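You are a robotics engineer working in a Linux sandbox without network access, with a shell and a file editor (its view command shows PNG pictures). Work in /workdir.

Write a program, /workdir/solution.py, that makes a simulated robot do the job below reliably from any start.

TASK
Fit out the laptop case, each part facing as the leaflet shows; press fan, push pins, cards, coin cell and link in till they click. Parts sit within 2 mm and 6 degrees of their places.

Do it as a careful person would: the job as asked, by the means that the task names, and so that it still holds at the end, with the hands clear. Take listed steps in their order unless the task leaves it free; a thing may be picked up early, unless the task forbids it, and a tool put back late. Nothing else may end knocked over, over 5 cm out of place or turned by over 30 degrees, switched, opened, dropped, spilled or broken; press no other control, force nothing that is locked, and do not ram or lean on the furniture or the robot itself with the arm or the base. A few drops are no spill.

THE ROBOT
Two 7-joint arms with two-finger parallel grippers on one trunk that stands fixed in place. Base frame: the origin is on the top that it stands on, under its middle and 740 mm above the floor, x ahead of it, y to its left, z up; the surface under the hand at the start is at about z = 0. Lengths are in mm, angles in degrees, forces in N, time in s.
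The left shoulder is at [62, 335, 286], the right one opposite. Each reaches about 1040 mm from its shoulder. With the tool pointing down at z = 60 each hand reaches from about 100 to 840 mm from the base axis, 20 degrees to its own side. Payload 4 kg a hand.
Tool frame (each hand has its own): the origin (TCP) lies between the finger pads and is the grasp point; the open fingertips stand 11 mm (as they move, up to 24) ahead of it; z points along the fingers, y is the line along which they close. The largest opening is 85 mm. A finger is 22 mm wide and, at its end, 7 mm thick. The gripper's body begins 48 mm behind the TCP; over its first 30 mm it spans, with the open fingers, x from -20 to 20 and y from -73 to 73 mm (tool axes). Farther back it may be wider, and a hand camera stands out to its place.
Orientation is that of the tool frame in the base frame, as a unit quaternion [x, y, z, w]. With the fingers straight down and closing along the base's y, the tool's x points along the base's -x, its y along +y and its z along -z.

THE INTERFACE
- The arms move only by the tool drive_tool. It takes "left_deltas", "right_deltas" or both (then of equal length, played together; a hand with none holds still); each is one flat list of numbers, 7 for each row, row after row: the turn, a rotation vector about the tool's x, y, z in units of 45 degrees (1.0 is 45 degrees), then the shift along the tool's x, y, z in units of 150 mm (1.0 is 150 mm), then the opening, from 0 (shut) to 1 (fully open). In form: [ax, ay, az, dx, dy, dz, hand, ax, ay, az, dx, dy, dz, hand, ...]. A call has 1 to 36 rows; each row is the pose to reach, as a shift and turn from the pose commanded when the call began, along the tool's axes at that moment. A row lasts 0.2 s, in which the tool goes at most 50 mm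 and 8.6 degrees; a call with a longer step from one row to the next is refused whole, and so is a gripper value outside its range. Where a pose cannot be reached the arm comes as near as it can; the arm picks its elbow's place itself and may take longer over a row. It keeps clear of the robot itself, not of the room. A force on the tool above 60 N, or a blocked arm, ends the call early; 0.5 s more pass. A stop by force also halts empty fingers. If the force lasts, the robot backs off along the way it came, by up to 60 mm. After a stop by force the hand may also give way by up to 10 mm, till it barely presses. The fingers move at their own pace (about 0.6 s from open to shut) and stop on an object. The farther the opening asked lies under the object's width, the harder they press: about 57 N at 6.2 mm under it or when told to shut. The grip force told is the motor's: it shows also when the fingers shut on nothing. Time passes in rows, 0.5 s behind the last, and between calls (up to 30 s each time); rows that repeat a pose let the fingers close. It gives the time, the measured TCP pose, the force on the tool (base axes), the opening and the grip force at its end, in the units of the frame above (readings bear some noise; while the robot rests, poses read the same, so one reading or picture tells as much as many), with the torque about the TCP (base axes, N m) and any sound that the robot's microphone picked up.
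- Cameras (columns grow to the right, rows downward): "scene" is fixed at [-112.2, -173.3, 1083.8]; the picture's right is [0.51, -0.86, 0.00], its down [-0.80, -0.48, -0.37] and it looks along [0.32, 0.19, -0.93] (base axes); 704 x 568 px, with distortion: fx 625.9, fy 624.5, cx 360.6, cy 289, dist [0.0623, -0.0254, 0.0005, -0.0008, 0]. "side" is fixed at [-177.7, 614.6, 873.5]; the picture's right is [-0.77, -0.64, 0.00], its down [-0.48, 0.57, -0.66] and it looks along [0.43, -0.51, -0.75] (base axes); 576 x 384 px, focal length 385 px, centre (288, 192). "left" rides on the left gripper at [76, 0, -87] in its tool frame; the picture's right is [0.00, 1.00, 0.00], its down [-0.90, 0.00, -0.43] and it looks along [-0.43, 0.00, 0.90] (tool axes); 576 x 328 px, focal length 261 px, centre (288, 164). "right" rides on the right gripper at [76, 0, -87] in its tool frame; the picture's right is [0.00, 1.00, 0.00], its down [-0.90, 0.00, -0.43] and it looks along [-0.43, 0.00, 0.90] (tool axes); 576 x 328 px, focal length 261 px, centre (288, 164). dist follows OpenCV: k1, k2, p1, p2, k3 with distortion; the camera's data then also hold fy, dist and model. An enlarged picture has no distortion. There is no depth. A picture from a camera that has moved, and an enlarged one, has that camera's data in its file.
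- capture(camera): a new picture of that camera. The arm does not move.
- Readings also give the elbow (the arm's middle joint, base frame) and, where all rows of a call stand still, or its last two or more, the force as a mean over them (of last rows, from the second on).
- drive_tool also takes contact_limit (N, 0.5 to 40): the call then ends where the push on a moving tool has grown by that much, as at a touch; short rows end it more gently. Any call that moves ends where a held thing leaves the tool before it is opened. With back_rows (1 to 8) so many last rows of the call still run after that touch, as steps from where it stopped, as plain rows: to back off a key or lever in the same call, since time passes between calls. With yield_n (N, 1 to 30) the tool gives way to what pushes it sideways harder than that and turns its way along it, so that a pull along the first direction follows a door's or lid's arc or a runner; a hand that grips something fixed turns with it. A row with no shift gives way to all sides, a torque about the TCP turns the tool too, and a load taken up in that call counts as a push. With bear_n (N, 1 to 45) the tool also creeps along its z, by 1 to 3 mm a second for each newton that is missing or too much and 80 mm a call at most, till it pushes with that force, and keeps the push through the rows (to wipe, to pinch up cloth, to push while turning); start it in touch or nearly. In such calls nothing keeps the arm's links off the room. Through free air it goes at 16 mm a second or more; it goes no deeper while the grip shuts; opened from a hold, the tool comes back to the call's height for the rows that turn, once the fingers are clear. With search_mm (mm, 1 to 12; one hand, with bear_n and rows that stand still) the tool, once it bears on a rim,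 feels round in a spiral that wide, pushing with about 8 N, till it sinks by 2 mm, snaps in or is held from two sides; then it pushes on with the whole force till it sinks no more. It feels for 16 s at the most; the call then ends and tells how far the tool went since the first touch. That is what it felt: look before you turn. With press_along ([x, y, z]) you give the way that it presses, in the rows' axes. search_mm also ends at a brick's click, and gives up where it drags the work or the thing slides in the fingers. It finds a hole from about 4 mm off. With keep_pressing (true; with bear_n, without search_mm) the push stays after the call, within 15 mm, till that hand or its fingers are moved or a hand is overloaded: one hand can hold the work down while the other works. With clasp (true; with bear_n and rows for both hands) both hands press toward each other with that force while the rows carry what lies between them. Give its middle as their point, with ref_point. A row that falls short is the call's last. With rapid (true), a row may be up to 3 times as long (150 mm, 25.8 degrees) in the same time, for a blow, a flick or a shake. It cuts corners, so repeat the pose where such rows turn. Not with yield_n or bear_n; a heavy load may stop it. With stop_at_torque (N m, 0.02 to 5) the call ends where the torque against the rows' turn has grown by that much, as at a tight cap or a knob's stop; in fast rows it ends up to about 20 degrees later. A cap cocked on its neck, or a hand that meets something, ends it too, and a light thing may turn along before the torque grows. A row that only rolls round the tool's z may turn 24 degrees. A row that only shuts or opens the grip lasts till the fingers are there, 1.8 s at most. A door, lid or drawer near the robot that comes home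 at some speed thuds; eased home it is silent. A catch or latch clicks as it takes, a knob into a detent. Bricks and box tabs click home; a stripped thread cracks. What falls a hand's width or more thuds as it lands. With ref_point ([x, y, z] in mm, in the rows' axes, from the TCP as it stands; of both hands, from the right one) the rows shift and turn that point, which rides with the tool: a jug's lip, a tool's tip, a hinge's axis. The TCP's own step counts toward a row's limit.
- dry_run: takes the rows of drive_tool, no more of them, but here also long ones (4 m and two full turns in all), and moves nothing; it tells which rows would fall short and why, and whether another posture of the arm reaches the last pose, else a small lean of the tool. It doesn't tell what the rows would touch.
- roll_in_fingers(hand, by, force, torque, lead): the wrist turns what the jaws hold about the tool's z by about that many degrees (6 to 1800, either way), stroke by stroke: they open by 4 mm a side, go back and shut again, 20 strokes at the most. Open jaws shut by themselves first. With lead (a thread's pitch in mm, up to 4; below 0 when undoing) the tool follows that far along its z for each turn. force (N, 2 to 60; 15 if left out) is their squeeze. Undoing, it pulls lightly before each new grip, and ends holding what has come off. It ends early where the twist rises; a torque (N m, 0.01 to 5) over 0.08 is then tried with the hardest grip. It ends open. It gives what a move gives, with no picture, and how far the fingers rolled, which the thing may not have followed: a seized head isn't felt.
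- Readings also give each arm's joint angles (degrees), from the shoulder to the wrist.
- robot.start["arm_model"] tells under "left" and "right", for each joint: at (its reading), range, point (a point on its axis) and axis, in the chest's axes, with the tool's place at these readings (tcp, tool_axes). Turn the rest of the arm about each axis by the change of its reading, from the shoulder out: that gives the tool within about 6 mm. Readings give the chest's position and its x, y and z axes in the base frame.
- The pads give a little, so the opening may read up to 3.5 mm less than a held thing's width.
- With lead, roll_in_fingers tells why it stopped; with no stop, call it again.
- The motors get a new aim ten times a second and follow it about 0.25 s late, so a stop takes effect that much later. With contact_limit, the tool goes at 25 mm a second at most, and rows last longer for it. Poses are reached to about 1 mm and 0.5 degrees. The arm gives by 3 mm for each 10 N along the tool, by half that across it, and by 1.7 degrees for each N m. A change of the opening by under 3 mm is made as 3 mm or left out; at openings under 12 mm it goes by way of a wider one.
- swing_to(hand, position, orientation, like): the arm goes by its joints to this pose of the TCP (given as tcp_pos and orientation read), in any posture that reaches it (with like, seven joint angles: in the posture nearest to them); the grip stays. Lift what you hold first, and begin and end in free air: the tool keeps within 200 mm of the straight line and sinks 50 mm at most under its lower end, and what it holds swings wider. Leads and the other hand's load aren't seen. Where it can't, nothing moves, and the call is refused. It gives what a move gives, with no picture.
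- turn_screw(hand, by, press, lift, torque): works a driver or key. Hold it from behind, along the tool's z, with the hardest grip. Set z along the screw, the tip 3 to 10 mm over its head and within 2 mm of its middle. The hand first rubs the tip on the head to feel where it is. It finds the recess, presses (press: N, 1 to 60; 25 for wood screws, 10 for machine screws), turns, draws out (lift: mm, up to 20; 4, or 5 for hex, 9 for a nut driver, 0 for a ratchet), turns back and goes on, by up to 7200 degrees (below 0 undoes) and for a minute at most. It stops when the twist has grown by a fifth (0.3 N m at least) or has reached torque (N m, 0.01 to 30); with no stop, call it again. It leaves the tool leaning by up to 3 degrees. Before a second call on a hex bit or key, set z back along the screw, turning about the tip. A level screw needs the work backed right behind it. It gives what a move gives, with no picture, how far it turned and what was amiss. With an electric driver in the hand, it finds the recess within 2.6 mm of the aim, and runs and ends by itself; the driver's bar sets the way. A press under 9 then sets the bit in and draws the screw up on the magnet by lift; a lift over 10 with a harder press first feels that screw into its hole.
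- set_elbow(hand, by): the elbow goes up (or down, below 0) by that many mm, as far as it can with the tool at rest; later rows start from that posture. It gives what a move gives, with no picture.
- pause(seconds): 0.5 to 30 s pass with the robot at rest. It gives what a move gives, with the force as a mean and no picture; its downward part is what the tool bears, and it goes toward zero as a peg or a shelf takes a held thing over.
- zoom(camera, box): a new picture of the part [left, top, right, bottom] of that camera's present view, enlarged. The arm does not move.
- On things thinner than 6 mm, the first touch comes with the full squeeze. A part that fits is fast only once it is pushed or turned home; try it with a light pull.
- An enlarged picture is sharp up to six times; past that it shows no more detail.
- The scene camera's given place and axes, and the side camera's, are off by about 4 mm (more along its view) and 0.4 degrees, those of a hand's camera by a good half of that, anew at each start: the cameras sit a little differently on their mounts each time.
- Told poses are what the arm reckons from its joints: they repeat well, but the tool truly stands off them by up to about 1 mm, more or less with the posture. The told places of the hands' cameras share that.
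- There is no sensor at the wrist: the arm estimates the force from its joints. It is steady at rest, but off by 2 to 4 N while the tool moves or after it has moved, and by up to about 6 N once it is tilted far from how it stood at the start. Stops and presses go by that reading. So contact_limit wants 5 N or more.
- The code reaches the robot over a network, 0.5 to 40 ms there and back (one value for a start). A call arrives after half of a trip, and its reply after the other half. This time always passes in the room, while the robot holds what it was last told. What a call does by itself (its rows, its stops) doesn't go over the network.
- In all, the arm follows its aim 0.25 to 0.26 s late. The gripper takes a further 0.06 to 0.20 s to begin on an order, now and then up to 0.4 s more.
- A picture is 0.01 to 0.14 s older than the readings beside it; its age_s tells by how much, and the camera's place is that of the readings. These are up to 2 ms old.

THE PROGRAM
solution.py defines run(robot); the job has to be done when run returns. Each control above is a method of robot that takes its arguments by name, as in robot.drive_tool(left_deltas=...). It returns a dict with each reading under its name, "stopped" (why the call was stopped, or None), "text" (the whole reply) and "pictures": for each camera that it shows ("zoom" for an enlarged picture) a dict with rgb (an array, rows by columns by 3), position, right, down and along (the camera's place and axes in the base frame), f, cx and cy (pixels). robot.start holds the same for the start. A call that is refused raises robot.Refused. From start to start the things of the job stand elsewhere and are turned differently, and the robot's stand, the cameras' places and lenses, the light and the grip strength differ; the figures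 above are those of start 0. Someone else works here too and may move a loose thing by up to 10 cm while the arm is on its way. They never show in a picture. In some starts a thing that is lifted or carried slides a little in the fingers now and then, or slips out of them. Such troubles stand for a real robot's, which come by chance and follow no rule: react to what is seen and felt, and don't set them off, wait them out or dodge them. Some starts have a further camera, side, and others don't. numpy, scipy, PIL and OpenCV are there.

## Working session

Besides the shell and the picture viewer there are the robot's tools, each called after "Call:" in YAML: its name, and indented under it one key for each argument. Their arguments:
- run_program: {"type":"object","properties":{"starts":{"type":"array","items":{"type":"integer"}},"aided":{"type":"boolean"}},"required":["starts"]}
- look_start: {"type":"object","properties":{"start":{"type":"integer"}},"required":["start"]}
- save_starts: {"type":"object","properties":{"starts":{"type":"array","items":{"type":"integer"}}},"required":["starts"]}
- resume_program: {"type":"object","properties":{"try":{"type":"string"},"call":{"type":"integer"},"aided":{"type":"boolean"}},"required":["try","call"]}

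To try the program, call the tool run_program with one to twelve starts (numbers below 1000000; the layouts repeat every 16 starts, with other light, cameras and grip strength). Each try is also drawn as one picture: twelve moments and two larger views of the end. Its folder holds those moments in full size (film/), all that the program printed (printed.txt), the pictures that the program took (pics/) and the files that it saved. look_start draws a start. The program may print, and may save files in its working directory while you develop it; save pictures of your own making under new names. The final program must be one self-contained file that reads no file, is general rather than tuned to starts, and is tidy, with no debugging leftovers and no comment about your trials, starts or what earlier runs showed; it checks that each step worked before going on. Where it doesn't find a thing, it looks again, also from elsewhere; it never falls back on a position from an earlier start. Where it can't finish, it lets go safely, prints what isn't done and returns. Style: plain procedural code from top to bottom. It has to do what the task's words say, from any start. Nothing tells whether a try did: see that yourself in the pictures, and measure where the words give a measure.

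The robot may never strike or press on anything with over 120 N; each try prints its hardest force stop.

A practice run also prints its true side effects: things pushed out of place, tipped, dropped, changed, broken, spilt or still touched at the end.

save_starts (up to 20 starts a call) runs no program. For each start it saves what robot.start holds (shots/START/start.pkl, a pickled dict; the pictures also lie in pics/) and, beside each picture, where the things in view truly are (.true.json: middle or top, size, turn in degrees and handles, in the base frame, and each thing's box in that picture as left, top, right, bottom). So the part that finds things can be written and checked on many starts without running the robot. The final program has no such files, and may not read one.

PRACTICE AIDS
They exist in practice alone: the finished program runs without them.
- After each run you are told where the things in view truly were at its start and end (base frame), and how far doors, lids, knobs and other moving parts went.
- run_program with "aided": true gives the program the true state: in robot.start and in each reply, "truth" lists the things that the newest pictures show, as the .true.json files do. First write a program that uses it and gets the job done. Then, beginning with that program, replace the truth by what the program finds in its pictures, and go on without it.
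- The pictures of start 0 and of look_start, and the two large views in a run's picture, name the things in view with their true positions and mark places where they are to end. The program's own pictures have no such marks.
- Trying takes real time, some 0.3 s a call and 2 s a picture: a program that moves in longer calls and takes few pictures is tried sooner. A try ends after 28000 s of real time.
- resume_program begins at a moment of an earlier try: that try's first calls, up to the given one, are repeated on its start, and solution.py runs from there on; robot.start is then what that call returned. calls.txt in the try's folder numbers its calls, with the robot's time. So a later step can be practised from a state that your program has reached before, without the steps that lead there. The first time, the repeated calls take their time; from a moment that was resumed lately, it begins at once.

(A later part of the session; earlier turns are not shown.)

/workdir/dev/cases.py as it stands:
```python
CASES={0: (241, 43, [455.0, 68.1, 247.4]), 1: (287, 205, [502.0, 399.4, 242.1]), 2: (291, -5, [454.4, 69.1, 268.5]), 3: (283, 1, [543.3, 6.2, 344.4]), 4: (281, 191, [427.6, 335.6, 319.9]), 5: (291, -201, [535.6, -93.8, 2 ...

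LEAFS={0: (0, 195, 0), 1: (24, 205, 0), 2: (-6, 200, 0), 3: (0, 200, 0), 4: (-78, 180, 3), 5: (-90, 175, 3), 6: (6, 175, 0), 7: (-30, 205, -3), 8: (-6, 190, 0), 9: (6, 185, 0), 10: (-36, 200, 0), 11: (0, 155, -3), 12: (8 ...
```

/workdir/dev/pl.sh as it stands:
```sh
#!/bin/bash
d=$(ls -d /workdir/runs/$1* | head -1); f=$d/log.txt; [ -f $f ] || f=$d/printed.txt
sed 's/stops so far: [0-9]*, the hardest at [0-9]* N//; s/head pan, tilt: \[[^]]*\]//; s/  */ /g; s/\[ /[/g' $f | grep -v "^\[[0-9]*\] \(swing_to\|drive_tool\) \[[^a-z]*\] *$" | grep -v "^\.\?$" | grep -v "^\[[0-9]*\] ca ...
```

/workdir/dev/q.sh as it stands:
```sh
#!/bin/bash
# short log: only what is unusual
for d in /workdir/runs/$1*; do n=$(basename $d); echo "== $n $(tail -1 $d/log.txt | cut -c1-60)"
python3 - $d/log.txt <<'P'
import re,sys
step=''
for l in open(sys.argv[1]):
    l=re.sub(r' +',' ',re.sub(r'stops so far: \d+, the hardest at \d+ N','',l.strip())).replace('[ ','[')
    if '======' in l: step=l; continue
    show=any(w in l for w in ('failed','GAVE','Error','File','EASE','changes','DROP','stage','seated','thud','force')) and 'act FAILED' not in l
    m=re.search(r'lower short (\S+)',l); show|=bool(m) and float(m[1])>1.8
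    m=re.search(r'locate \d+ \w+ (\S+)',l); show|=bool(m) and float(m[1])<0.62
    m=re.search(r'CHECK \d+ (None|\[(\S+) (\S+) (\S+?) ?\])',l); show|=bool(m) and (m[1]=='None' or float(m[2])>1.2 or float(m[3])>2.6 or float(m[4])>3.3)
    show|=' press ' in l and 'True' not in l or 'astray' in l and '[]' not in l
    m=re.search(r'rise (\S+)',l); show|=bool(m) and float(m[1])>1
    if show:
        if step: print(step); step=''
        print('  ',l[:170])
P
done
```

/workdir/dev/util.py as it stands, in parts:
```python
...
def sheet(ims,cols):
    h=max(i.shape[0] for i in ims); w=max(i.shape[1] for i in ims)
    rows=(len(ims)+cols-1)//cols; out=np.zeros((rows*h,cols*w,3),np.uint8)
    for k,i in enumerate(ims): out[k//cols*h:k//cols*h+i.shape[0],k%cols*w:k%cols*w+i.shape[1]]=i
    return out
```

```bash
cd /workdir; for s in 33 35 38 39 45; do bash dev/q.sh 030_start$s | cut -c1-150 | head -50; done
```

```text
== 030_start33 [1453] astray []
[594] ====== 8 pin
   [646] EASE short 2.18 [-1.09 0.06] [-2.6 -0.4 1.4]
[685] ====== 9 pin
   [728] failed: stopped on the way
   [748] changes 74 0.058
   [768] PLAN right tilt 0 cost 10.47 ('head', 0) rise 0.0 spread 8.0 ('stage', array([449., 199.]))
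   [831] EASE short 1.54 [0.36 -0.71] [1.5 -4.2 2.9]
[943] ====== 11 memory
   [980] failed: stopped on the way
   [1000] changes 93 0.206
[1072] ====== 12 coin
   [1132] lower short 2.02 lat [0.45 0.77] F [-1.0, 0.0, 3.2] False
== 030_start35 
[264] ====== 2 hinge
   [335] press right False [-1 0 5]@[0.4 0.1 0.6] [-1 0 7]@[0.4 0.2 0.6]
[623] ====== 8 pin
   [660] EASE short 0.99 [-0.85 0.32] [-0.5 -0.8 4.1]
[695] ====== 9 pin
   [702] failed: there is no second view
   [729] locate 72 pin 0.37 [270.7 -527.8 10.3] yaw -154 lean 84.2 moved 1 TRUE(271,-531,6 yaw -57 tilt 90 z[0, 11])
   [766] changes 73 0.063
   [786] locate 75 pin 0.58 [288.9 -274.1 18.4] yaw -176 lean 35.9 moved 3 TRUE(368,57,21 yaw 172 tilt 0 z[14, 28])
   [786] PLAN left tilt 6 cost 14.73 ('head', 0) rise 0.6 spread 8.0 ('stage', array([182., -221.]))
   [815] pick failed grip 11 (5.0, 5.7, 0.0, [-2.5, -1.3, -0.6])
   [815] failed: the grip did not take
   [868] locate 79 pin 0.58 [288.6 -279. 15. ] yaw -176 lean 32.4 moved 8 TRUE(368,57,21 yaw 172 tilt 0 z[14, 28])
   [868] PLAN left tilt 12 cost 15.78 ('head', 7) rise 0.9 spread 8.0 ('stage', array([180., -221.]))
   [898] pick failed grip 11 (5.0, 5.7, 0.1, [-2.0, -0.6, 1.8])
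   [898] failed: the grip did not take
   [916] locate 81 pin 0.6 [290.9 -274.4 15.2] yaw -176 lean 37.7 moved 5 TRUE(368,57,21 yaw 172 tilt 0 z[14, 28])
   [949] locate 83 pin 0.61 [288.8 -274.3 14.9] yaw -175 lean 17.9 moved 2 TRUE(368,57,21 yaw 172 tilt 0 z[14, 28])
   [949] PLAN left tilt 12 cost 20.37 ('head', 7) rise 1.5 spread 8.0 ('stage', array([180., -221.]))
   [979] pick failed grip 11 (5.0, 5.1, 0.8, [-3.1, -4.7, 3.9])
   [979] failed: the grip did not take
   [997] locate 85 pin 0.59 [289.7 -275.2 14. ] yaw -179 lean 36.4 moved 1 TRUE(368,57,21 yaw 172 tilt 0 z[14, 28])
   [997] PLAN left tilt 0 cost 23.69 ('head', 7) rise 0.0 spread 8.0 ('stage', array([180., -221.]))
   [1024] pick failed grip 11 (5.0, 4.1, 1.3, [-0.4, -1.6, 1.2])
   [1024] failed: the grip did not take
   [1024] GAVE UP 9
[1463] ====== 16 battery
   [1548] astray [3, 8, 9]
[1548] ====== 3 hinge
   [1566] press right False [0 1 8]@[0.4 0.9 1.2]
   [1581] press right False [-1 1 5]@[0.1 0.5 0.6] [-2 0 7]@[0.1 0.5 0.5]
[1587] ====== 8 pin
   [1598] CHECK 154 [0.62 0.36 3.75] [0.68 0.77] TRUE(368,58,21 yaw 172 tilt 0 z[14, 28])
[1598] ====== 9 pin
   [1608] CHECK 157 None [0. 0.24] TRUE(368,58,21 yaw 172 tilt 0 z[14, 28])
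   [1608] failed: the part is not home
   [1618] locate 159 pin 0.54 [321.9 58.8 10.7] yaw -143 lean 77.8 moved 2 TRUE(368,58,21 yaw 172 tilt 0 z[14, 28])
   [1618] failed impossible
   [1656] locate 161 pin 0.35 [275.5 -296. 10.5] yaw 1 lean 24.3 moved 25 TRUE(368,58,21 yaw 172 tilt 0 z[14, 28])
   [1699] changes 162 0.171
   [1708] changes 163 0.011
   [1724] changes 164 0.365
   [1750] locate 166 pin 0.0 [-43.3 -252. 6. ] yaw -144 lean 2.0 moved 5 TRUE(368,58,21 yaw 172 tilt 0 z[14, 28])
   [1760] changes 167 0.021
   [1784] locate 169 pin 0.0 [31. -150.9 20.7] yaw -50 lean 4.9 moved 1 TRUE(368,58,21 yaw 172 tilt 0 z[14, 28])
   [1809] locate 171 pin 0.15 [96.1 -327.4 3.5] yaw 3 lean 45.6 moved 41 TRUE(368,58,21 yaw 172 tilt 0 z[14, 28])
   [1820] locate 173 pin 0.0 [151.7 -305.3 4.6] yaw -44 lean 3.6 moved 1 TRUE(368,58,21 yaw 172 tilt 0 z[14, 28])
   [1841] locate 175 pin 0.0 [77. -143.2 25.2] yaw 116 lean 1.2 moved 4 TRUE(368,58,21 yaw 172 tilt 0 z[14, 28])
   [1924] locate 177 pin 0.38 [372.4 132.7 18.6] yaw -92 lean 66.7 moved 8 TRUE(368,58,21 yaw 172 tilt 0 z[14, 28])
== 030_start38 
   [17] failed: the arm took another posture
[281] ====== 2 hinge
   [323] PLAN left tilt 30 cost 17.31 (0, 0, True) rise 0.0 spread 8.0 ('stage', array([109., 170.]))
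[390] ====== 3 hinge
   [431] PLAN right tilt 15 cost 15.86 (1, 0, True) rise 0.0 spread 8.0 ('stage', array([109., 170.]))
[662] ====== 7 sink
   [682] pick failed grip 10.0 (np.float64(7.5), 8.0, 0.1, [-0.5, -0.3, 2.1])
   [682] failed: the grip did not take
[715] ====== 8 pin
   [791] EASE short 1.51 [-0.77 0.55] [-4.3 2.6 0.9]
[822] ====== 9 pin
   [849] locate 85 pin 0.37 [231.1 -285.6 11.6] yaw -89 lean 33.0 moved 2 TRUE(231,-289,12 yaw -75 tilt 90 z[5, 18])
   [884] changes 86 0.065
   [897] changes 87 0.169
   [924] locate 89 pin 0.0 [166.4 -379.9 3.9] yaw 30 lean 6.5 moved 1 TRUE(231,-289,12 yaw -75 tilt 90 z[5, 18])
   [945] locate 91 pin 0.0 [116.9 -438.7 20.5] yaw -16 lean 6.1 moved 1 TRUE(231,-289,12 yaw -75 tilt 90 z[5, 18])
   [950] locate 93 pin 0.0 [129.7 -456.8 13.4] yaw -30 lean 1.4 moved 2 TRUE(231,-289,12 yaw -75 tilt 90 z[5, 18])
   [956] locate 95 pin 0.2 [426.4 -333.2 13.1] yaw -1 lean 32.8 moved 3 TRUE(231,-289,12 yaw -75 tilt 90 z[5, 18])
   [983] locate 97 pin 0.14 [464.4 -303.9 11. ] yaw -92 lean 14.0 moved 23 TRUE(231,-289,12 yaw -75 tilt 90 z[5, 18])
   [993] locate 99 pin 0.35 [450. -350.4 12.4] yaw 87 lean 25.4 moved 8 TRUE(231,-289,12 yaw -75 tilt 90 z[5, 18])
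   [1098] failed impossible
   [1112] changes 102 0.014
   [1133] failed impossible
   [1166] changes 105 0.010
   [1186] changes 106 0.195
   [1211] locate 108 pin 0.6 [376.2 233.6 14. ] yaw 179 lean 16.1 moved 6 TRUE(368,158,21 yaw -179 tilt 0 z[14, 28])
   [1211] failed: no pin was found within reach
   [1249] locate 110 pin 0.53 [367.2 218.9 15.9] yaw 0 lean 9.1 moved 17 TRUE(368,158,21 yaw -179 tilt 0 z[14, 28])
   [1289] locate 112 pin 0.58 [374.2 206.3 9.1] yaw 90 lean 6.5 moved 3 TRUE(368,158,21 yaw -179 tilt 0 z[14, 28])
   [1289] failed impossible
   [1326] locate 114 pin 0.19 [330.3 202.4 10.4] yaw 1 lean 35.4 moved 2 TRUE(368,158,21 yaw -179 tilt 0 z[14, 28])
   [1347] locate 116 pin 0.59 [296.5 -159.9 16.7] yaw -178 lean 13.0 moved 19 TRUE(231,-289,12 yaw -75 tilt 90 z[5, 18])
   [1382] locate 118 pin 0.61 [300.1 -159.3 13.7] yaw -178 lean 24.8 moved 4 TRUE(231,-289,12 yaw -75 tilt 90 z[5, 18])
   [1382] PLAN left tilt 1 cost 14.33 ('head', -7) rise 0.6 spread 8.0 ('stage', array([179., -118.]))
   [1405] lower short 3.33 lat [0.14 -0.16] F [-0.2, 0.9, 4.3] False
   [1405] pick failed grip 11 (47, 47.2, 0.1, [-0.6, -0.8, -3.0])
   [1405] failed: the fingers met something
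   [1414] locate 120 pin 0.59 [298.1 -159.6 16.7] yaw -180 lean 39.4 moved 2 TRUE(231,-289,12 yaw -75 tilt 90 z[5, 18])
   [1414] PLAN left tilt 31 cost 12.5 shaft rise 0.0 spread 8.0 ('stage', array([179., -118.]))
   [1437] lower short 2.51 lat [0.52 -0.39] F [0.8, -2.3, 1.2] True
   [1437] pick failed grip 4.1 (47, 47.2, 0.1, [-0.6, -0.8, -3.0])
   [1437] failed: the fingers met something
   [1447] locate 122 pin 0.59 [300. -159.7 14.2] yaw -178 lean 33.6 moved 1 TRUE(231,-289,12 yaw -75 tilt 90 z[5, 18])
   [1473] locate 124 pin 0.54 [301.7 -159.2 13.6] yaw -174 lean 24.5 moved 2 TRUE(231,-289,12 yaw -75 tilt 90 z[5, 18])
   [1473] PLAN left tilt 11 cost 14.94 ('head', 7) rise 0.22 spread 8.0 ('stage', array([183., -118.]))
   [1499] lower short 3.16 lat [-0.49 -1.34] F [-0.4, -2.2, 5.5] False
   [1499] pick failed grip 11 (40.1, 40.4, 0.1, [-0.6, -1.2, -3.1])
   [1499] failed: the fingers met something
   [1516] locate 126 pin 0.6 [298.1 -160. 18.2] yaw 179 lean 33.2 moved 5 TRUE(231,-289,12 yaw -75 tilt 90 z[5, 18])
== 030_start39 [1491] astray []
   [7] failed: the arm took another posture
[268] ====== 2 hinge
   [281] PLAN left tilt 22 cost 15.56 (0, 0, True) rise 0.0 spread 8.0 ('stage', array([109., 194.]))
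[354] ====== 3 hinge
   [401] PLAN left tilt 30 cost 17.54 (0, 0, True) rise 0.0 spread 8.0 ('stage', array([109., 170.]))
   [415] failed: stopped on the way down
   [425] changes 36 0.040
[706] ====== 8 pin
   [740] failed: stopped on the way
   [747] changes 80 0.120
   [796] EASE short 0.67 [0.1 -0.66] [-0.3 -3.2 4. ]
[828] ====== 9 pin
   [843] PLAN left tilt 45 cost 10.0 (11, 1) rise 0.0 spread 8.0 ('stage', array([131., -142.]))
   [864] failed: stopped on the way down
   [891] changes 90 0.011
   [916] PLAN left tilt 8 cost 11.98 ('head', -7) rise 0.0 spread 8.0 ('stage', array([107., -93.]))
   [967] EASE short 1.01 [0.11 -0.47] [-0.6 -3.7 4.1]
== 030_start45 [1275] astray []
[572] ====== 8 pin
   [590] PLAN right tilt 0 cost 10.9 ('head', 0) rise 0.0 spread 8.0 ('stage', array([135., -631.]))
   [657] EASE short 0.56 [-0.13 0.46] [0.6 -0.9 3.7]
[700] ====== 9 pin
   [748] EASE short 0.28 [0.22 0.02] [-1.5 2.4 2.5]
```

```bash
cd /workdir; bash dev/pl.sh 030_start28 200 | sed -n '/====== 4/,$p' | head -60; cat dev/sh.py; cat dev/lib.py; ls runs/030_start28 | head -80
```

```text
[371] ====== 4 port
[394] locate 37 port 0.82 [386.4 -319.3 13.5] yaw -86 lean 0.5 moved 1 TRUE(388,-319,17 yaw -86 tilt 0 z[13, 20])
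[394] PLAN right tilt 0 cost 0.37 (0, 0, True) rise 0.0 spread 8.0 
[398] lower short 0.07 lat [-0.29 -0.44] F [-0.2, 0.1, 0.3] False
[401] picked 42.5 16.1
[406] swing_to [326.05 -39.5 57.56] [-0.7, 1.0, -1.0] stopped (right hand): the held thing left the tool; the commanded pose is now the measured one
[406] failed: stopped on the way
[420] changes 38 0.051
[420] seek port 0.31(349,-81,12)
[422] changes 39 0.107
[422] seek port 0.31(349,-81,12)
[425] changes 40 0.024
[425] seek port 0.31(349,-81,12)
[437] changes 41 0.105
[437] seek port 0.31(349,-81,12)
[453] changes 42 0.024
[453] seek port 0.31(349,-81,12)
[468] changes 43 0.044
[468] seek port 0.31(349,-81,12)
[479] changes 44 0.020
[479] seek port 0.31(349,-81,12)
[494] changes 45 0.088
[494] seek port 0.31(349,-81,12)
[497] changes 46 0.008
[497] seek port 0.31(349,-81,12)
[504] changes 47 0.023
[504] seek port 0.31(349,-81,12)
[529] locate 49 port 0.7 [349.1 -73.4 12. ] yaw -90 lean 32.7 moved 7 TRUE(349,-76,15 yaw -90 tilt 32 z[0, 30])
[563] locate 51 port 0.71 [349. -73.4 12.3] yaw -90 lean 32.8 moved 0 TRUE(349,-76,15 yaw -90 tilt 32 z[0, 30])
[635] seek port 0.55(349,-76,13)
[653] locate 53 port 0.73 [349. -73.7 12.2] yaw -90 lean 31.7 moved 2 TRUE(349,-76,15 yaw -90 tilt 32 z[0, 30])
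[665] locate 55 port 0.74 [349. -73.6 12. ] yaw -90 lean 32.7 moved 0 TRUE(349,-76,15 yaw -90 tilt 32 z[0, 30])
[696] refused left [-12.4 -0.1 -15.9 92.1 -6.3 77.8 -2. ] -> [118. -13. 0. 102. 11. 94. -118.] [422. 272. 392.] [13. 123. 401.] other [-28.7 -15.8 0.8 92. 0.3 104. -0.2]
[702] refused left [20.9 -0.5 -22.7 100.4 1.7 77.5 -42.7] -> [118. -13. 0. 102. 11. 94. -118.] [292. 117. 342.] [13. 123. 401.] other [-28.7 -15.8 0.8 92. 0.3 104. -0.2]
[726] GLIDE left True [41.2 -23.9 -43.8 100.5 -6.2 92.8 -83.8] [118.06 -13.43 0.01 101.69 10.77 93.85 -117.83]
[759] seek port 0.39(350,-71,1)
[771] locate 57 port 0.63 [348.4 -75. 12. ] yaw -90 lean 32.5 moved 4 TRUE(349,-76,15 yaw -90 tilt 32 z[0, 30])
[818] locate 59 port 0.72 [348.8 -73.5 11.8] yaw -90 lean 32.6 moved 1 TRUE(349,-76,15 yaw -90 tilt 32 z[0, 30])
[834] refused left [-56.9 -1.9 12.1 103.8 -7.7 80.2 67.9] -> [-152. -29. 0. 110. -14. 103. 150.] [202. 581. 335.] [20. 432. 403.] other [-28.7 -15.9 1. 92.1 0.2 103.7 -0.3]
[869] refused left [-9. 0. 9.1 85.5 -3.4 85. -12.2] -> [-90. -16. 0. 92. -0. 104. -0.] [414. 425. 426.] [60. 520. 456.] other [-28.6 -15.9 1. 92.1 0.2 103.7 -0.4]
[891] seek port 0.26(349,-70,1)
[891] failed: no port was found within reach
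[917] locate 61 port 0.68 [349.1 -73.6 12.2] yaw -90 lean 32.7 moved 4 TRUE(349,-76,15 yaw -90 tilt 32 z[0, 30])
[951] locate 63 port 0.73 [348.9 -73.5 11.9] yaw -90 lean 32.6 moved 0 TRUE(349,-76,15 yaw -90 tilt 32 z[0, 30])
[966] refused left [-62.1 4.7 8.4 96.1 -5.9 86.1 69.9] -> [-111. -7. 0. 97. -7. 99. 110.] [194. 609. 340.] [18. 545. 402.] other [-28.7 -15.8 1.2 92.1 0.2 103.8 0. ]
[1030] seek port
[1096] seek port
[1120] refused left [-16.8 1.6 -19.4 90.9 -9.8 79.9 58.4] -> [73. -2. 0. 92. -8. 97. 106.] [420. 261. 391.] [92. 67. 402.] other [-28.5 -16. 0.8 92.3 0.4 103.5 -0.5]
[1172] seek port
[1242] seek port
[1270] refused left [-1.9 1.1 -16.6 88.7 -2. 81.2 -13.7] -> [96. -11. 0. 98. 4. 94. -95.] [412. 225. 402.] [58. 99. 408.] other [-28.8 -16. 0.9 92.2 0.2 103.7 0. ]
[1312] seek port
[1336] refused left [14.7 2. -10. 88.4 3.2 81.6 -23.8] -> [111. -8. 0. 97. 9. 95. -110.] [402. 190. 398.] [19. 94. 402.] other [-28.7 -15.9 1. 92.1 0.2 103.6 -0.4]
[1351] refused left [5. -1.5 18.3 87.7 0.5 83.2 -17.5] -> [-90. -16. 0. 92. -0. 104. -0.] [413. 415. 422.] [60. 520. 456.] other [-28.7 -15.9 1. 92.1 0.2 103.6 -0.4]
[1375] seek port
[1396] refused left [21.5 0.5 -16.6 89.4 -8.8 90.2 81.8] -> [73. -5. 0. 95. -8. 96. 106.] [276. 98. 402.] [89. 81. 402.] other [-28.6 -15.8 1. 92.1 0.2 103.6 -0.1]
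[1452] seek port
[1456] refused right [8.1 -2.9 10.7 86. 7.7 93.3 -12. ] -> [-30. -16. 0. 92. 0. 104. -0.] [369. -386. 437.] [225. -425. 456.] other [-86.3 -16.1 2.5 92.2 0.6 103.8 -1. ]
[1498] refused left [3.5 -0.5 13.6 86.8 3.1 83.8 -21. ] -> [-90. -16. 0. 92. -0. 104. -0.] [418. 409. 422.] [60. 520. 456.] other [-28.7 -15.7 1.3 92. 0. 103.8 0.2]
[1525] seek port
import sys,glob,cv2; sys.path.insert(0,'/workdir/dev')
from util import sheet
ims=[cv2.imread(glob.glob(f'/workdir/runs/{sys.argv[1]}*/o{int(n):03d}_*.png')[0]) for n in sys.argv[2].split(',')]
cv2.imwrite('/tmp/a.png',sheet(ims,int(sys.argv[3]) if len(sys.argv)>3 else 2))
import glob, json, pickle, time, sys
sys.path.insert(0,'/workdir/dev')
exec(''.join(open(f).read() for f in sorted(glob.glob('/workdir/src/*.py'))))
from util import show, sheet
np.set_printoptions(precision=2,suppress=True,linewidth=170)
class Fake:
    class Refused(Exception): pass
    def __init__(s,k): s.start=pickle.load(open(f'/workdir/shots/{k}/start.pkl','rb')) if isinstance(k,int) else k
def truth(k):
    out={}
    for f in glob.glob(f'/workdir/shots/{k}/pics/*.true.json'):
        for t in json.load(open(f))['things']: out[(t['name'],tuple(t['centre']))]=t
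    return list(out.values())
def draw(view,items,scale=1,gain=1.0):
    im=cv2.resize(np.clip(view['rgb']*gain,0,255).astype(np.uint8),None,fx=scale,fy=scale,interpolation=cv2.INTER_CUBIC)
    for shape,T in items:
        p,a=seen_points(shape,T,view,2500)
        if len(p)==0: continue
        P=apply(T,p); n,off,w=find_edges(view,P,a@T[:3,:3].T,1.5)
        for (u,v),f,ww in zip((project(view,P)+.5)*scale-.5,off,w):
            im[int(round(v)),int(round(u))]=(0,255,0) if abs(f)<1 and ww>.25 else (255,0,255)
    return im
exec(open('/workdir/dev/cases.py').read())
def fake_act(name,**a):
    now=dict(S['now'],stopped=None,text='')
    def put(h,T,q):
        now[h+'_tcp_pos']=T[:3,3].tolist(); now[h+'_orientation']=Rotation.from_matrix(T[:3,:3]).as_quat().tolist(); now[h+'_joint angles']=list(q)
    if name=='swing_to':
        put(a['hand'],frame(Rotation.from_quat(a['orientation']).as_matrix(),a['position']),a['like']); now['clock']+=1
    if name=='drive_tool':
        h='left' if 'left_deltas' in a else 'right'; r=np.array(a[h+'_deltas'][-7:]); T=tool(h)@nudge(np.r_[r[3:6]*150,r[:3]*45]); q=posture(h,T)
        put(h,T,joints(h) if q is None else q); now[h+'_opening']=r[6]*85
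    if name=='zoom': now['pictures']={'zoom':dict(rgb=np.zeros((328,576,3)),right=[1,0,0],down=[0,1,0],along=[0,0,1],position=[0,0,0],f=1,cx=0,cy=0)}
    S['now']=now; return now
def logged(run):
    log,start=pickle.load(open(f'/workdir/runs/{run}/log.pkl','rb')); wake(Fake(start)); return log
def view_of(l):
    S['now']=l['now']; return make_view(l['hand'],l['pic'])
NAMES={'blue touchpad board':'touchpad','long battery pack':'battery','laptop speaker':'speaker','lid hinge':'hinge','copper heat sink':'sink','green port board':'port','cooling fan':'fan','push pin':'pin','green memory module':'memory','red storage card':'storage','coin cell':'coin','radio card':'radio','orange link connector':'link'}
def true_pose(t):
    n=NAMES[t['name']]; P=SHAPES[n]['points']; mid=(P.min(0)+P.max(0))/2
    R=rz(t['yaw'])
    if n=='pin': R=R@ry(t['tilt']-90)
    T=shift(*t['centre'])@R@shift(*-mid)
    if n not in('pin','sink'): T[2,3]=13
    return n,T
def layout(k):
    out=[]
    for kk in range(k%16,48,16):
        for t in (truth(kk) if os.path.isdir(f'/workdir/shots/{kk}') else []):
            if t['name'] not in NAMES: continue
            n,T=true_pose(t)
            if not any(m==n and norm(T[:2,3]-U[:2,3])<5 for m,U in out): out.append((n,T))
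    return out
import os
def records(run,tag=None):
    out=[]
    for r in pickle.load(open(f'/workdir/runs/{run}/log.pkl','rb')):
        if tag and r['tag'] not in tag: continue
        for v in r['views']:
            v['rgb']=np.float32(v['rgb'])
            v['blockers']=[(SHAPES[n] if n!='fingers' else model(finger_solids(v.get('width',v['opening']))),T) for n,T in v['blockers']]
        out.append(r)
    return out
def unpack(x):
    if isinstance(x, str) and x.startswith('@'): return SHAPES[x[1:]]
    if isinstance(x, dict): return {k: (np.float32(v) if k == 'rgb' else unpack(v)) for k, v in x.items()}
    if isinstance(x, (list, tuple)): return type(x)(unpack(v) for v in x)
    return x
def load_state(p):
    S.clear(); S.update(unpack(pickle.load(open(f'/workdir/runs/{p}.pkl','rb'))[1])); S['robot']=Fake(0)
calls.txt
film
film.png
log.pkl
log.txt
o001_loc_speaker.png
o002_loc_speaker.png
o003_hand_speaker.png
o004_case.png
o005_case.png
o006_chk.png
o007_chk.png
o008_loc_speaker.png
o009_loc_speaker.png
o010_hand_speaker.png
o011_case.png
o012_case.png
o013_chk.png
o014_chk.png
o015_loc_hinge.png
o016_loc_hinge.png
o017_hand_hinge.png
o018_case.png
o019_hand_hinge.png
o020_case.png
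o021_case.png
o022_chk.png
o023_chk.png
o024_loc_hinge.png
o025_loc_hinge.png
o026_hand_hinge.png
o027_case.png
o028_hand_hinge.png
o029_case.png
o030_case.png
o031_chk.png
o032_chk.png
o033_case.png
o034_chk.png
o035_chk.png
o036_loc_port.png
o037_loc_port.png
o038_chg.png
o039_chg.png
o040_chg.png
o041_chg.png
o042_chg.png
o043_chg.png
o044_chg.png
o045_chg.png
o046_chg.png
o047_chg.png
o048_loc_port.png
o049_loc_port.png
o050_loc_port.png
o051_loc_port.png
o052_loc_port.png
o053_loc_port.png
o054_loc_port.png
o055_loc_port.png
o056_loc_port.png
o057_loc_port.png
o058_loc_port.png
o059_loc_port.png
o060_loc_port.png
o061_loc_port.png
o062_loc_port.png
o063_loc_port.png
pics
printed.txt
solution.py
state_0.pkl
state_1.pkl
state_2.pkl
state_3.pkl
state_4.pkl
```

```bash
cd /workdir; python3 dev/sh.py 030_start28 38,39,40,41,42,43 2
```

```text
(no output)
```

```bash
cd /workdir; python3 dev/sh.py 030_start28 38,48,49,50,51,53 2
```

```text
(no output)
```

View /tmp/a.png

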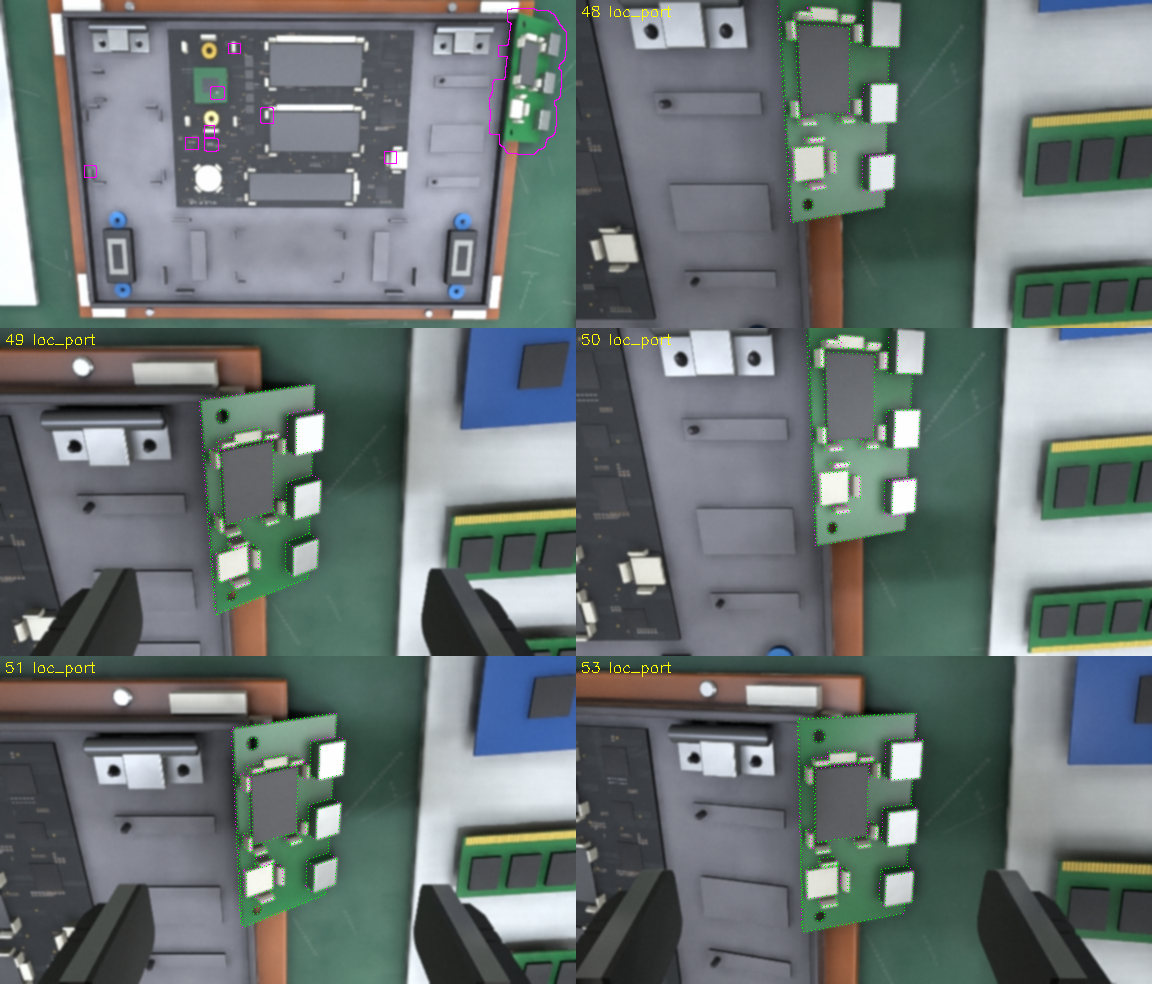

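```bash
cd /workdir; python3 - <<'P'
import sys,glob,cv2; sys.path.insert(0,'/workdir/dev')
from util import sheet
L=[('035',0)]
ims=[cv2.imread(glob.glob(f'/workdir/runs/030_start{s}/o{n:03d}_*.png')[0]) for s,n in ((35,71),(35,72),(35,74),(35,75),(38,84),(38,85),(38,107),(38,116))]
cv2.imwrite('/tmp/a.png',sheet(ims,2))
P
bash dev/pl.sh 030_start35 200 | sed -n '/seek pin/p' | head -8; bash dev/pl.sh 030_start38 200 | sed -n '/seek pin/p' | head -12
```

```text
[141] seek pin 0.93(435,-186,5) 0.72(269,-528,7) 0.71(-40,-256,19) 0.58(-50,-241,6) 0.51(30,-146,17)
[766] seek pin 0.71(-40,-256,19) 1.00(291,-273,8) 0.50(426,-420,19) 0.39(439,-428,5)
[1699] seek pin 0.71(-40,-256,19) 0.41(290,-331,6) 0.40(361,-386,6) 0.36(348,-317,5)
[1708] seek pin 0.71(-40,-256,19) 0.41(290,-331,6) 0.40(361,-386,6) 0.36(348,-317,5) 0.41(79,-134,19)
[1724] seek pin 0.71(-40,-256,19) 0.41(290,-331,6) 0.40(361,-386,6) 0.36(348,-317,5) 0.41(79,-134,19) 0.54(285,-259,21) 0.51(347,-256,21) 0.48(410,-253,21)
[1760] seek pin 0.68(31,-150,20) 0.58(136,-319,18) 0.47(152,-305,5) 0.47(78,-139,17)
[1910] seek pin 0.89(375,141,21) 0.83(235,-102,18) 0.82(372,108,21) 0.75(373,-105,21)
[2017] seek pin 0.75(373,-105,21) 0.65(373,123,19) 0.32(372,111,19)
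[144] seek pin 0.81(465,-413,21) 0.71(230,-284,6) 0.65(9,323,8) 0.54(133,230,21) 0.53(109,303,7)
[884] seek pin 0.65(9,323,8) 0.39(423,-333,18) 0.38(442,-299,18) 0.28(447,-343,6)
[897] seek pin 0.65(9,323,8) 0.39(423,-333,18) 0.38(442,-299,18) 0.28(447,-343,6) 0.67(167,-379,6) 0.57(115,-439,19) 0.51(130,-459,5)
[1081] seek pin 0.85(374,-8,21) 0.78(373,-34,21) 0.68(371,231,21) 0.68(372,205,22)
[1112] seek pin 0.78(373,-34,21) 0.68(371,231,21) 0.68(372,205,22) 0.58(372,112,21)
[1166] seek pin 0.68(371,231,21) 0.68(372,205,22) 0.43(331,200,18)
[1186] seek pin 0.68(371,231,21) 0.68(372,205,22) 0.43(331,200,18) 0.62(302,-142,6) 0.42(336,355,21)
[2252] seek pin 0.45(354,-207,5)
[2266] seek pin 0.45(354,-207,5) 0.50(184,385,22) 0.45(296,-149,5) 0.30(244,388,19)
[2464] seek pin 0.86(372,-34,21) 0.80(372,206,22) 0.75(232,-289,21) 0.66(372,233,22)
[2516] seek pin 0.80(372,206,22) 0.75(232,-289,21) 0.66(372,233,22) 0.30(376,-13,18)
[2519] seek pin 0.80(372,206,22) 0.75(232,-289,21) 0.66(372,233,22) 0.30(376,-13,18) 0.41(296,-149,5)
```

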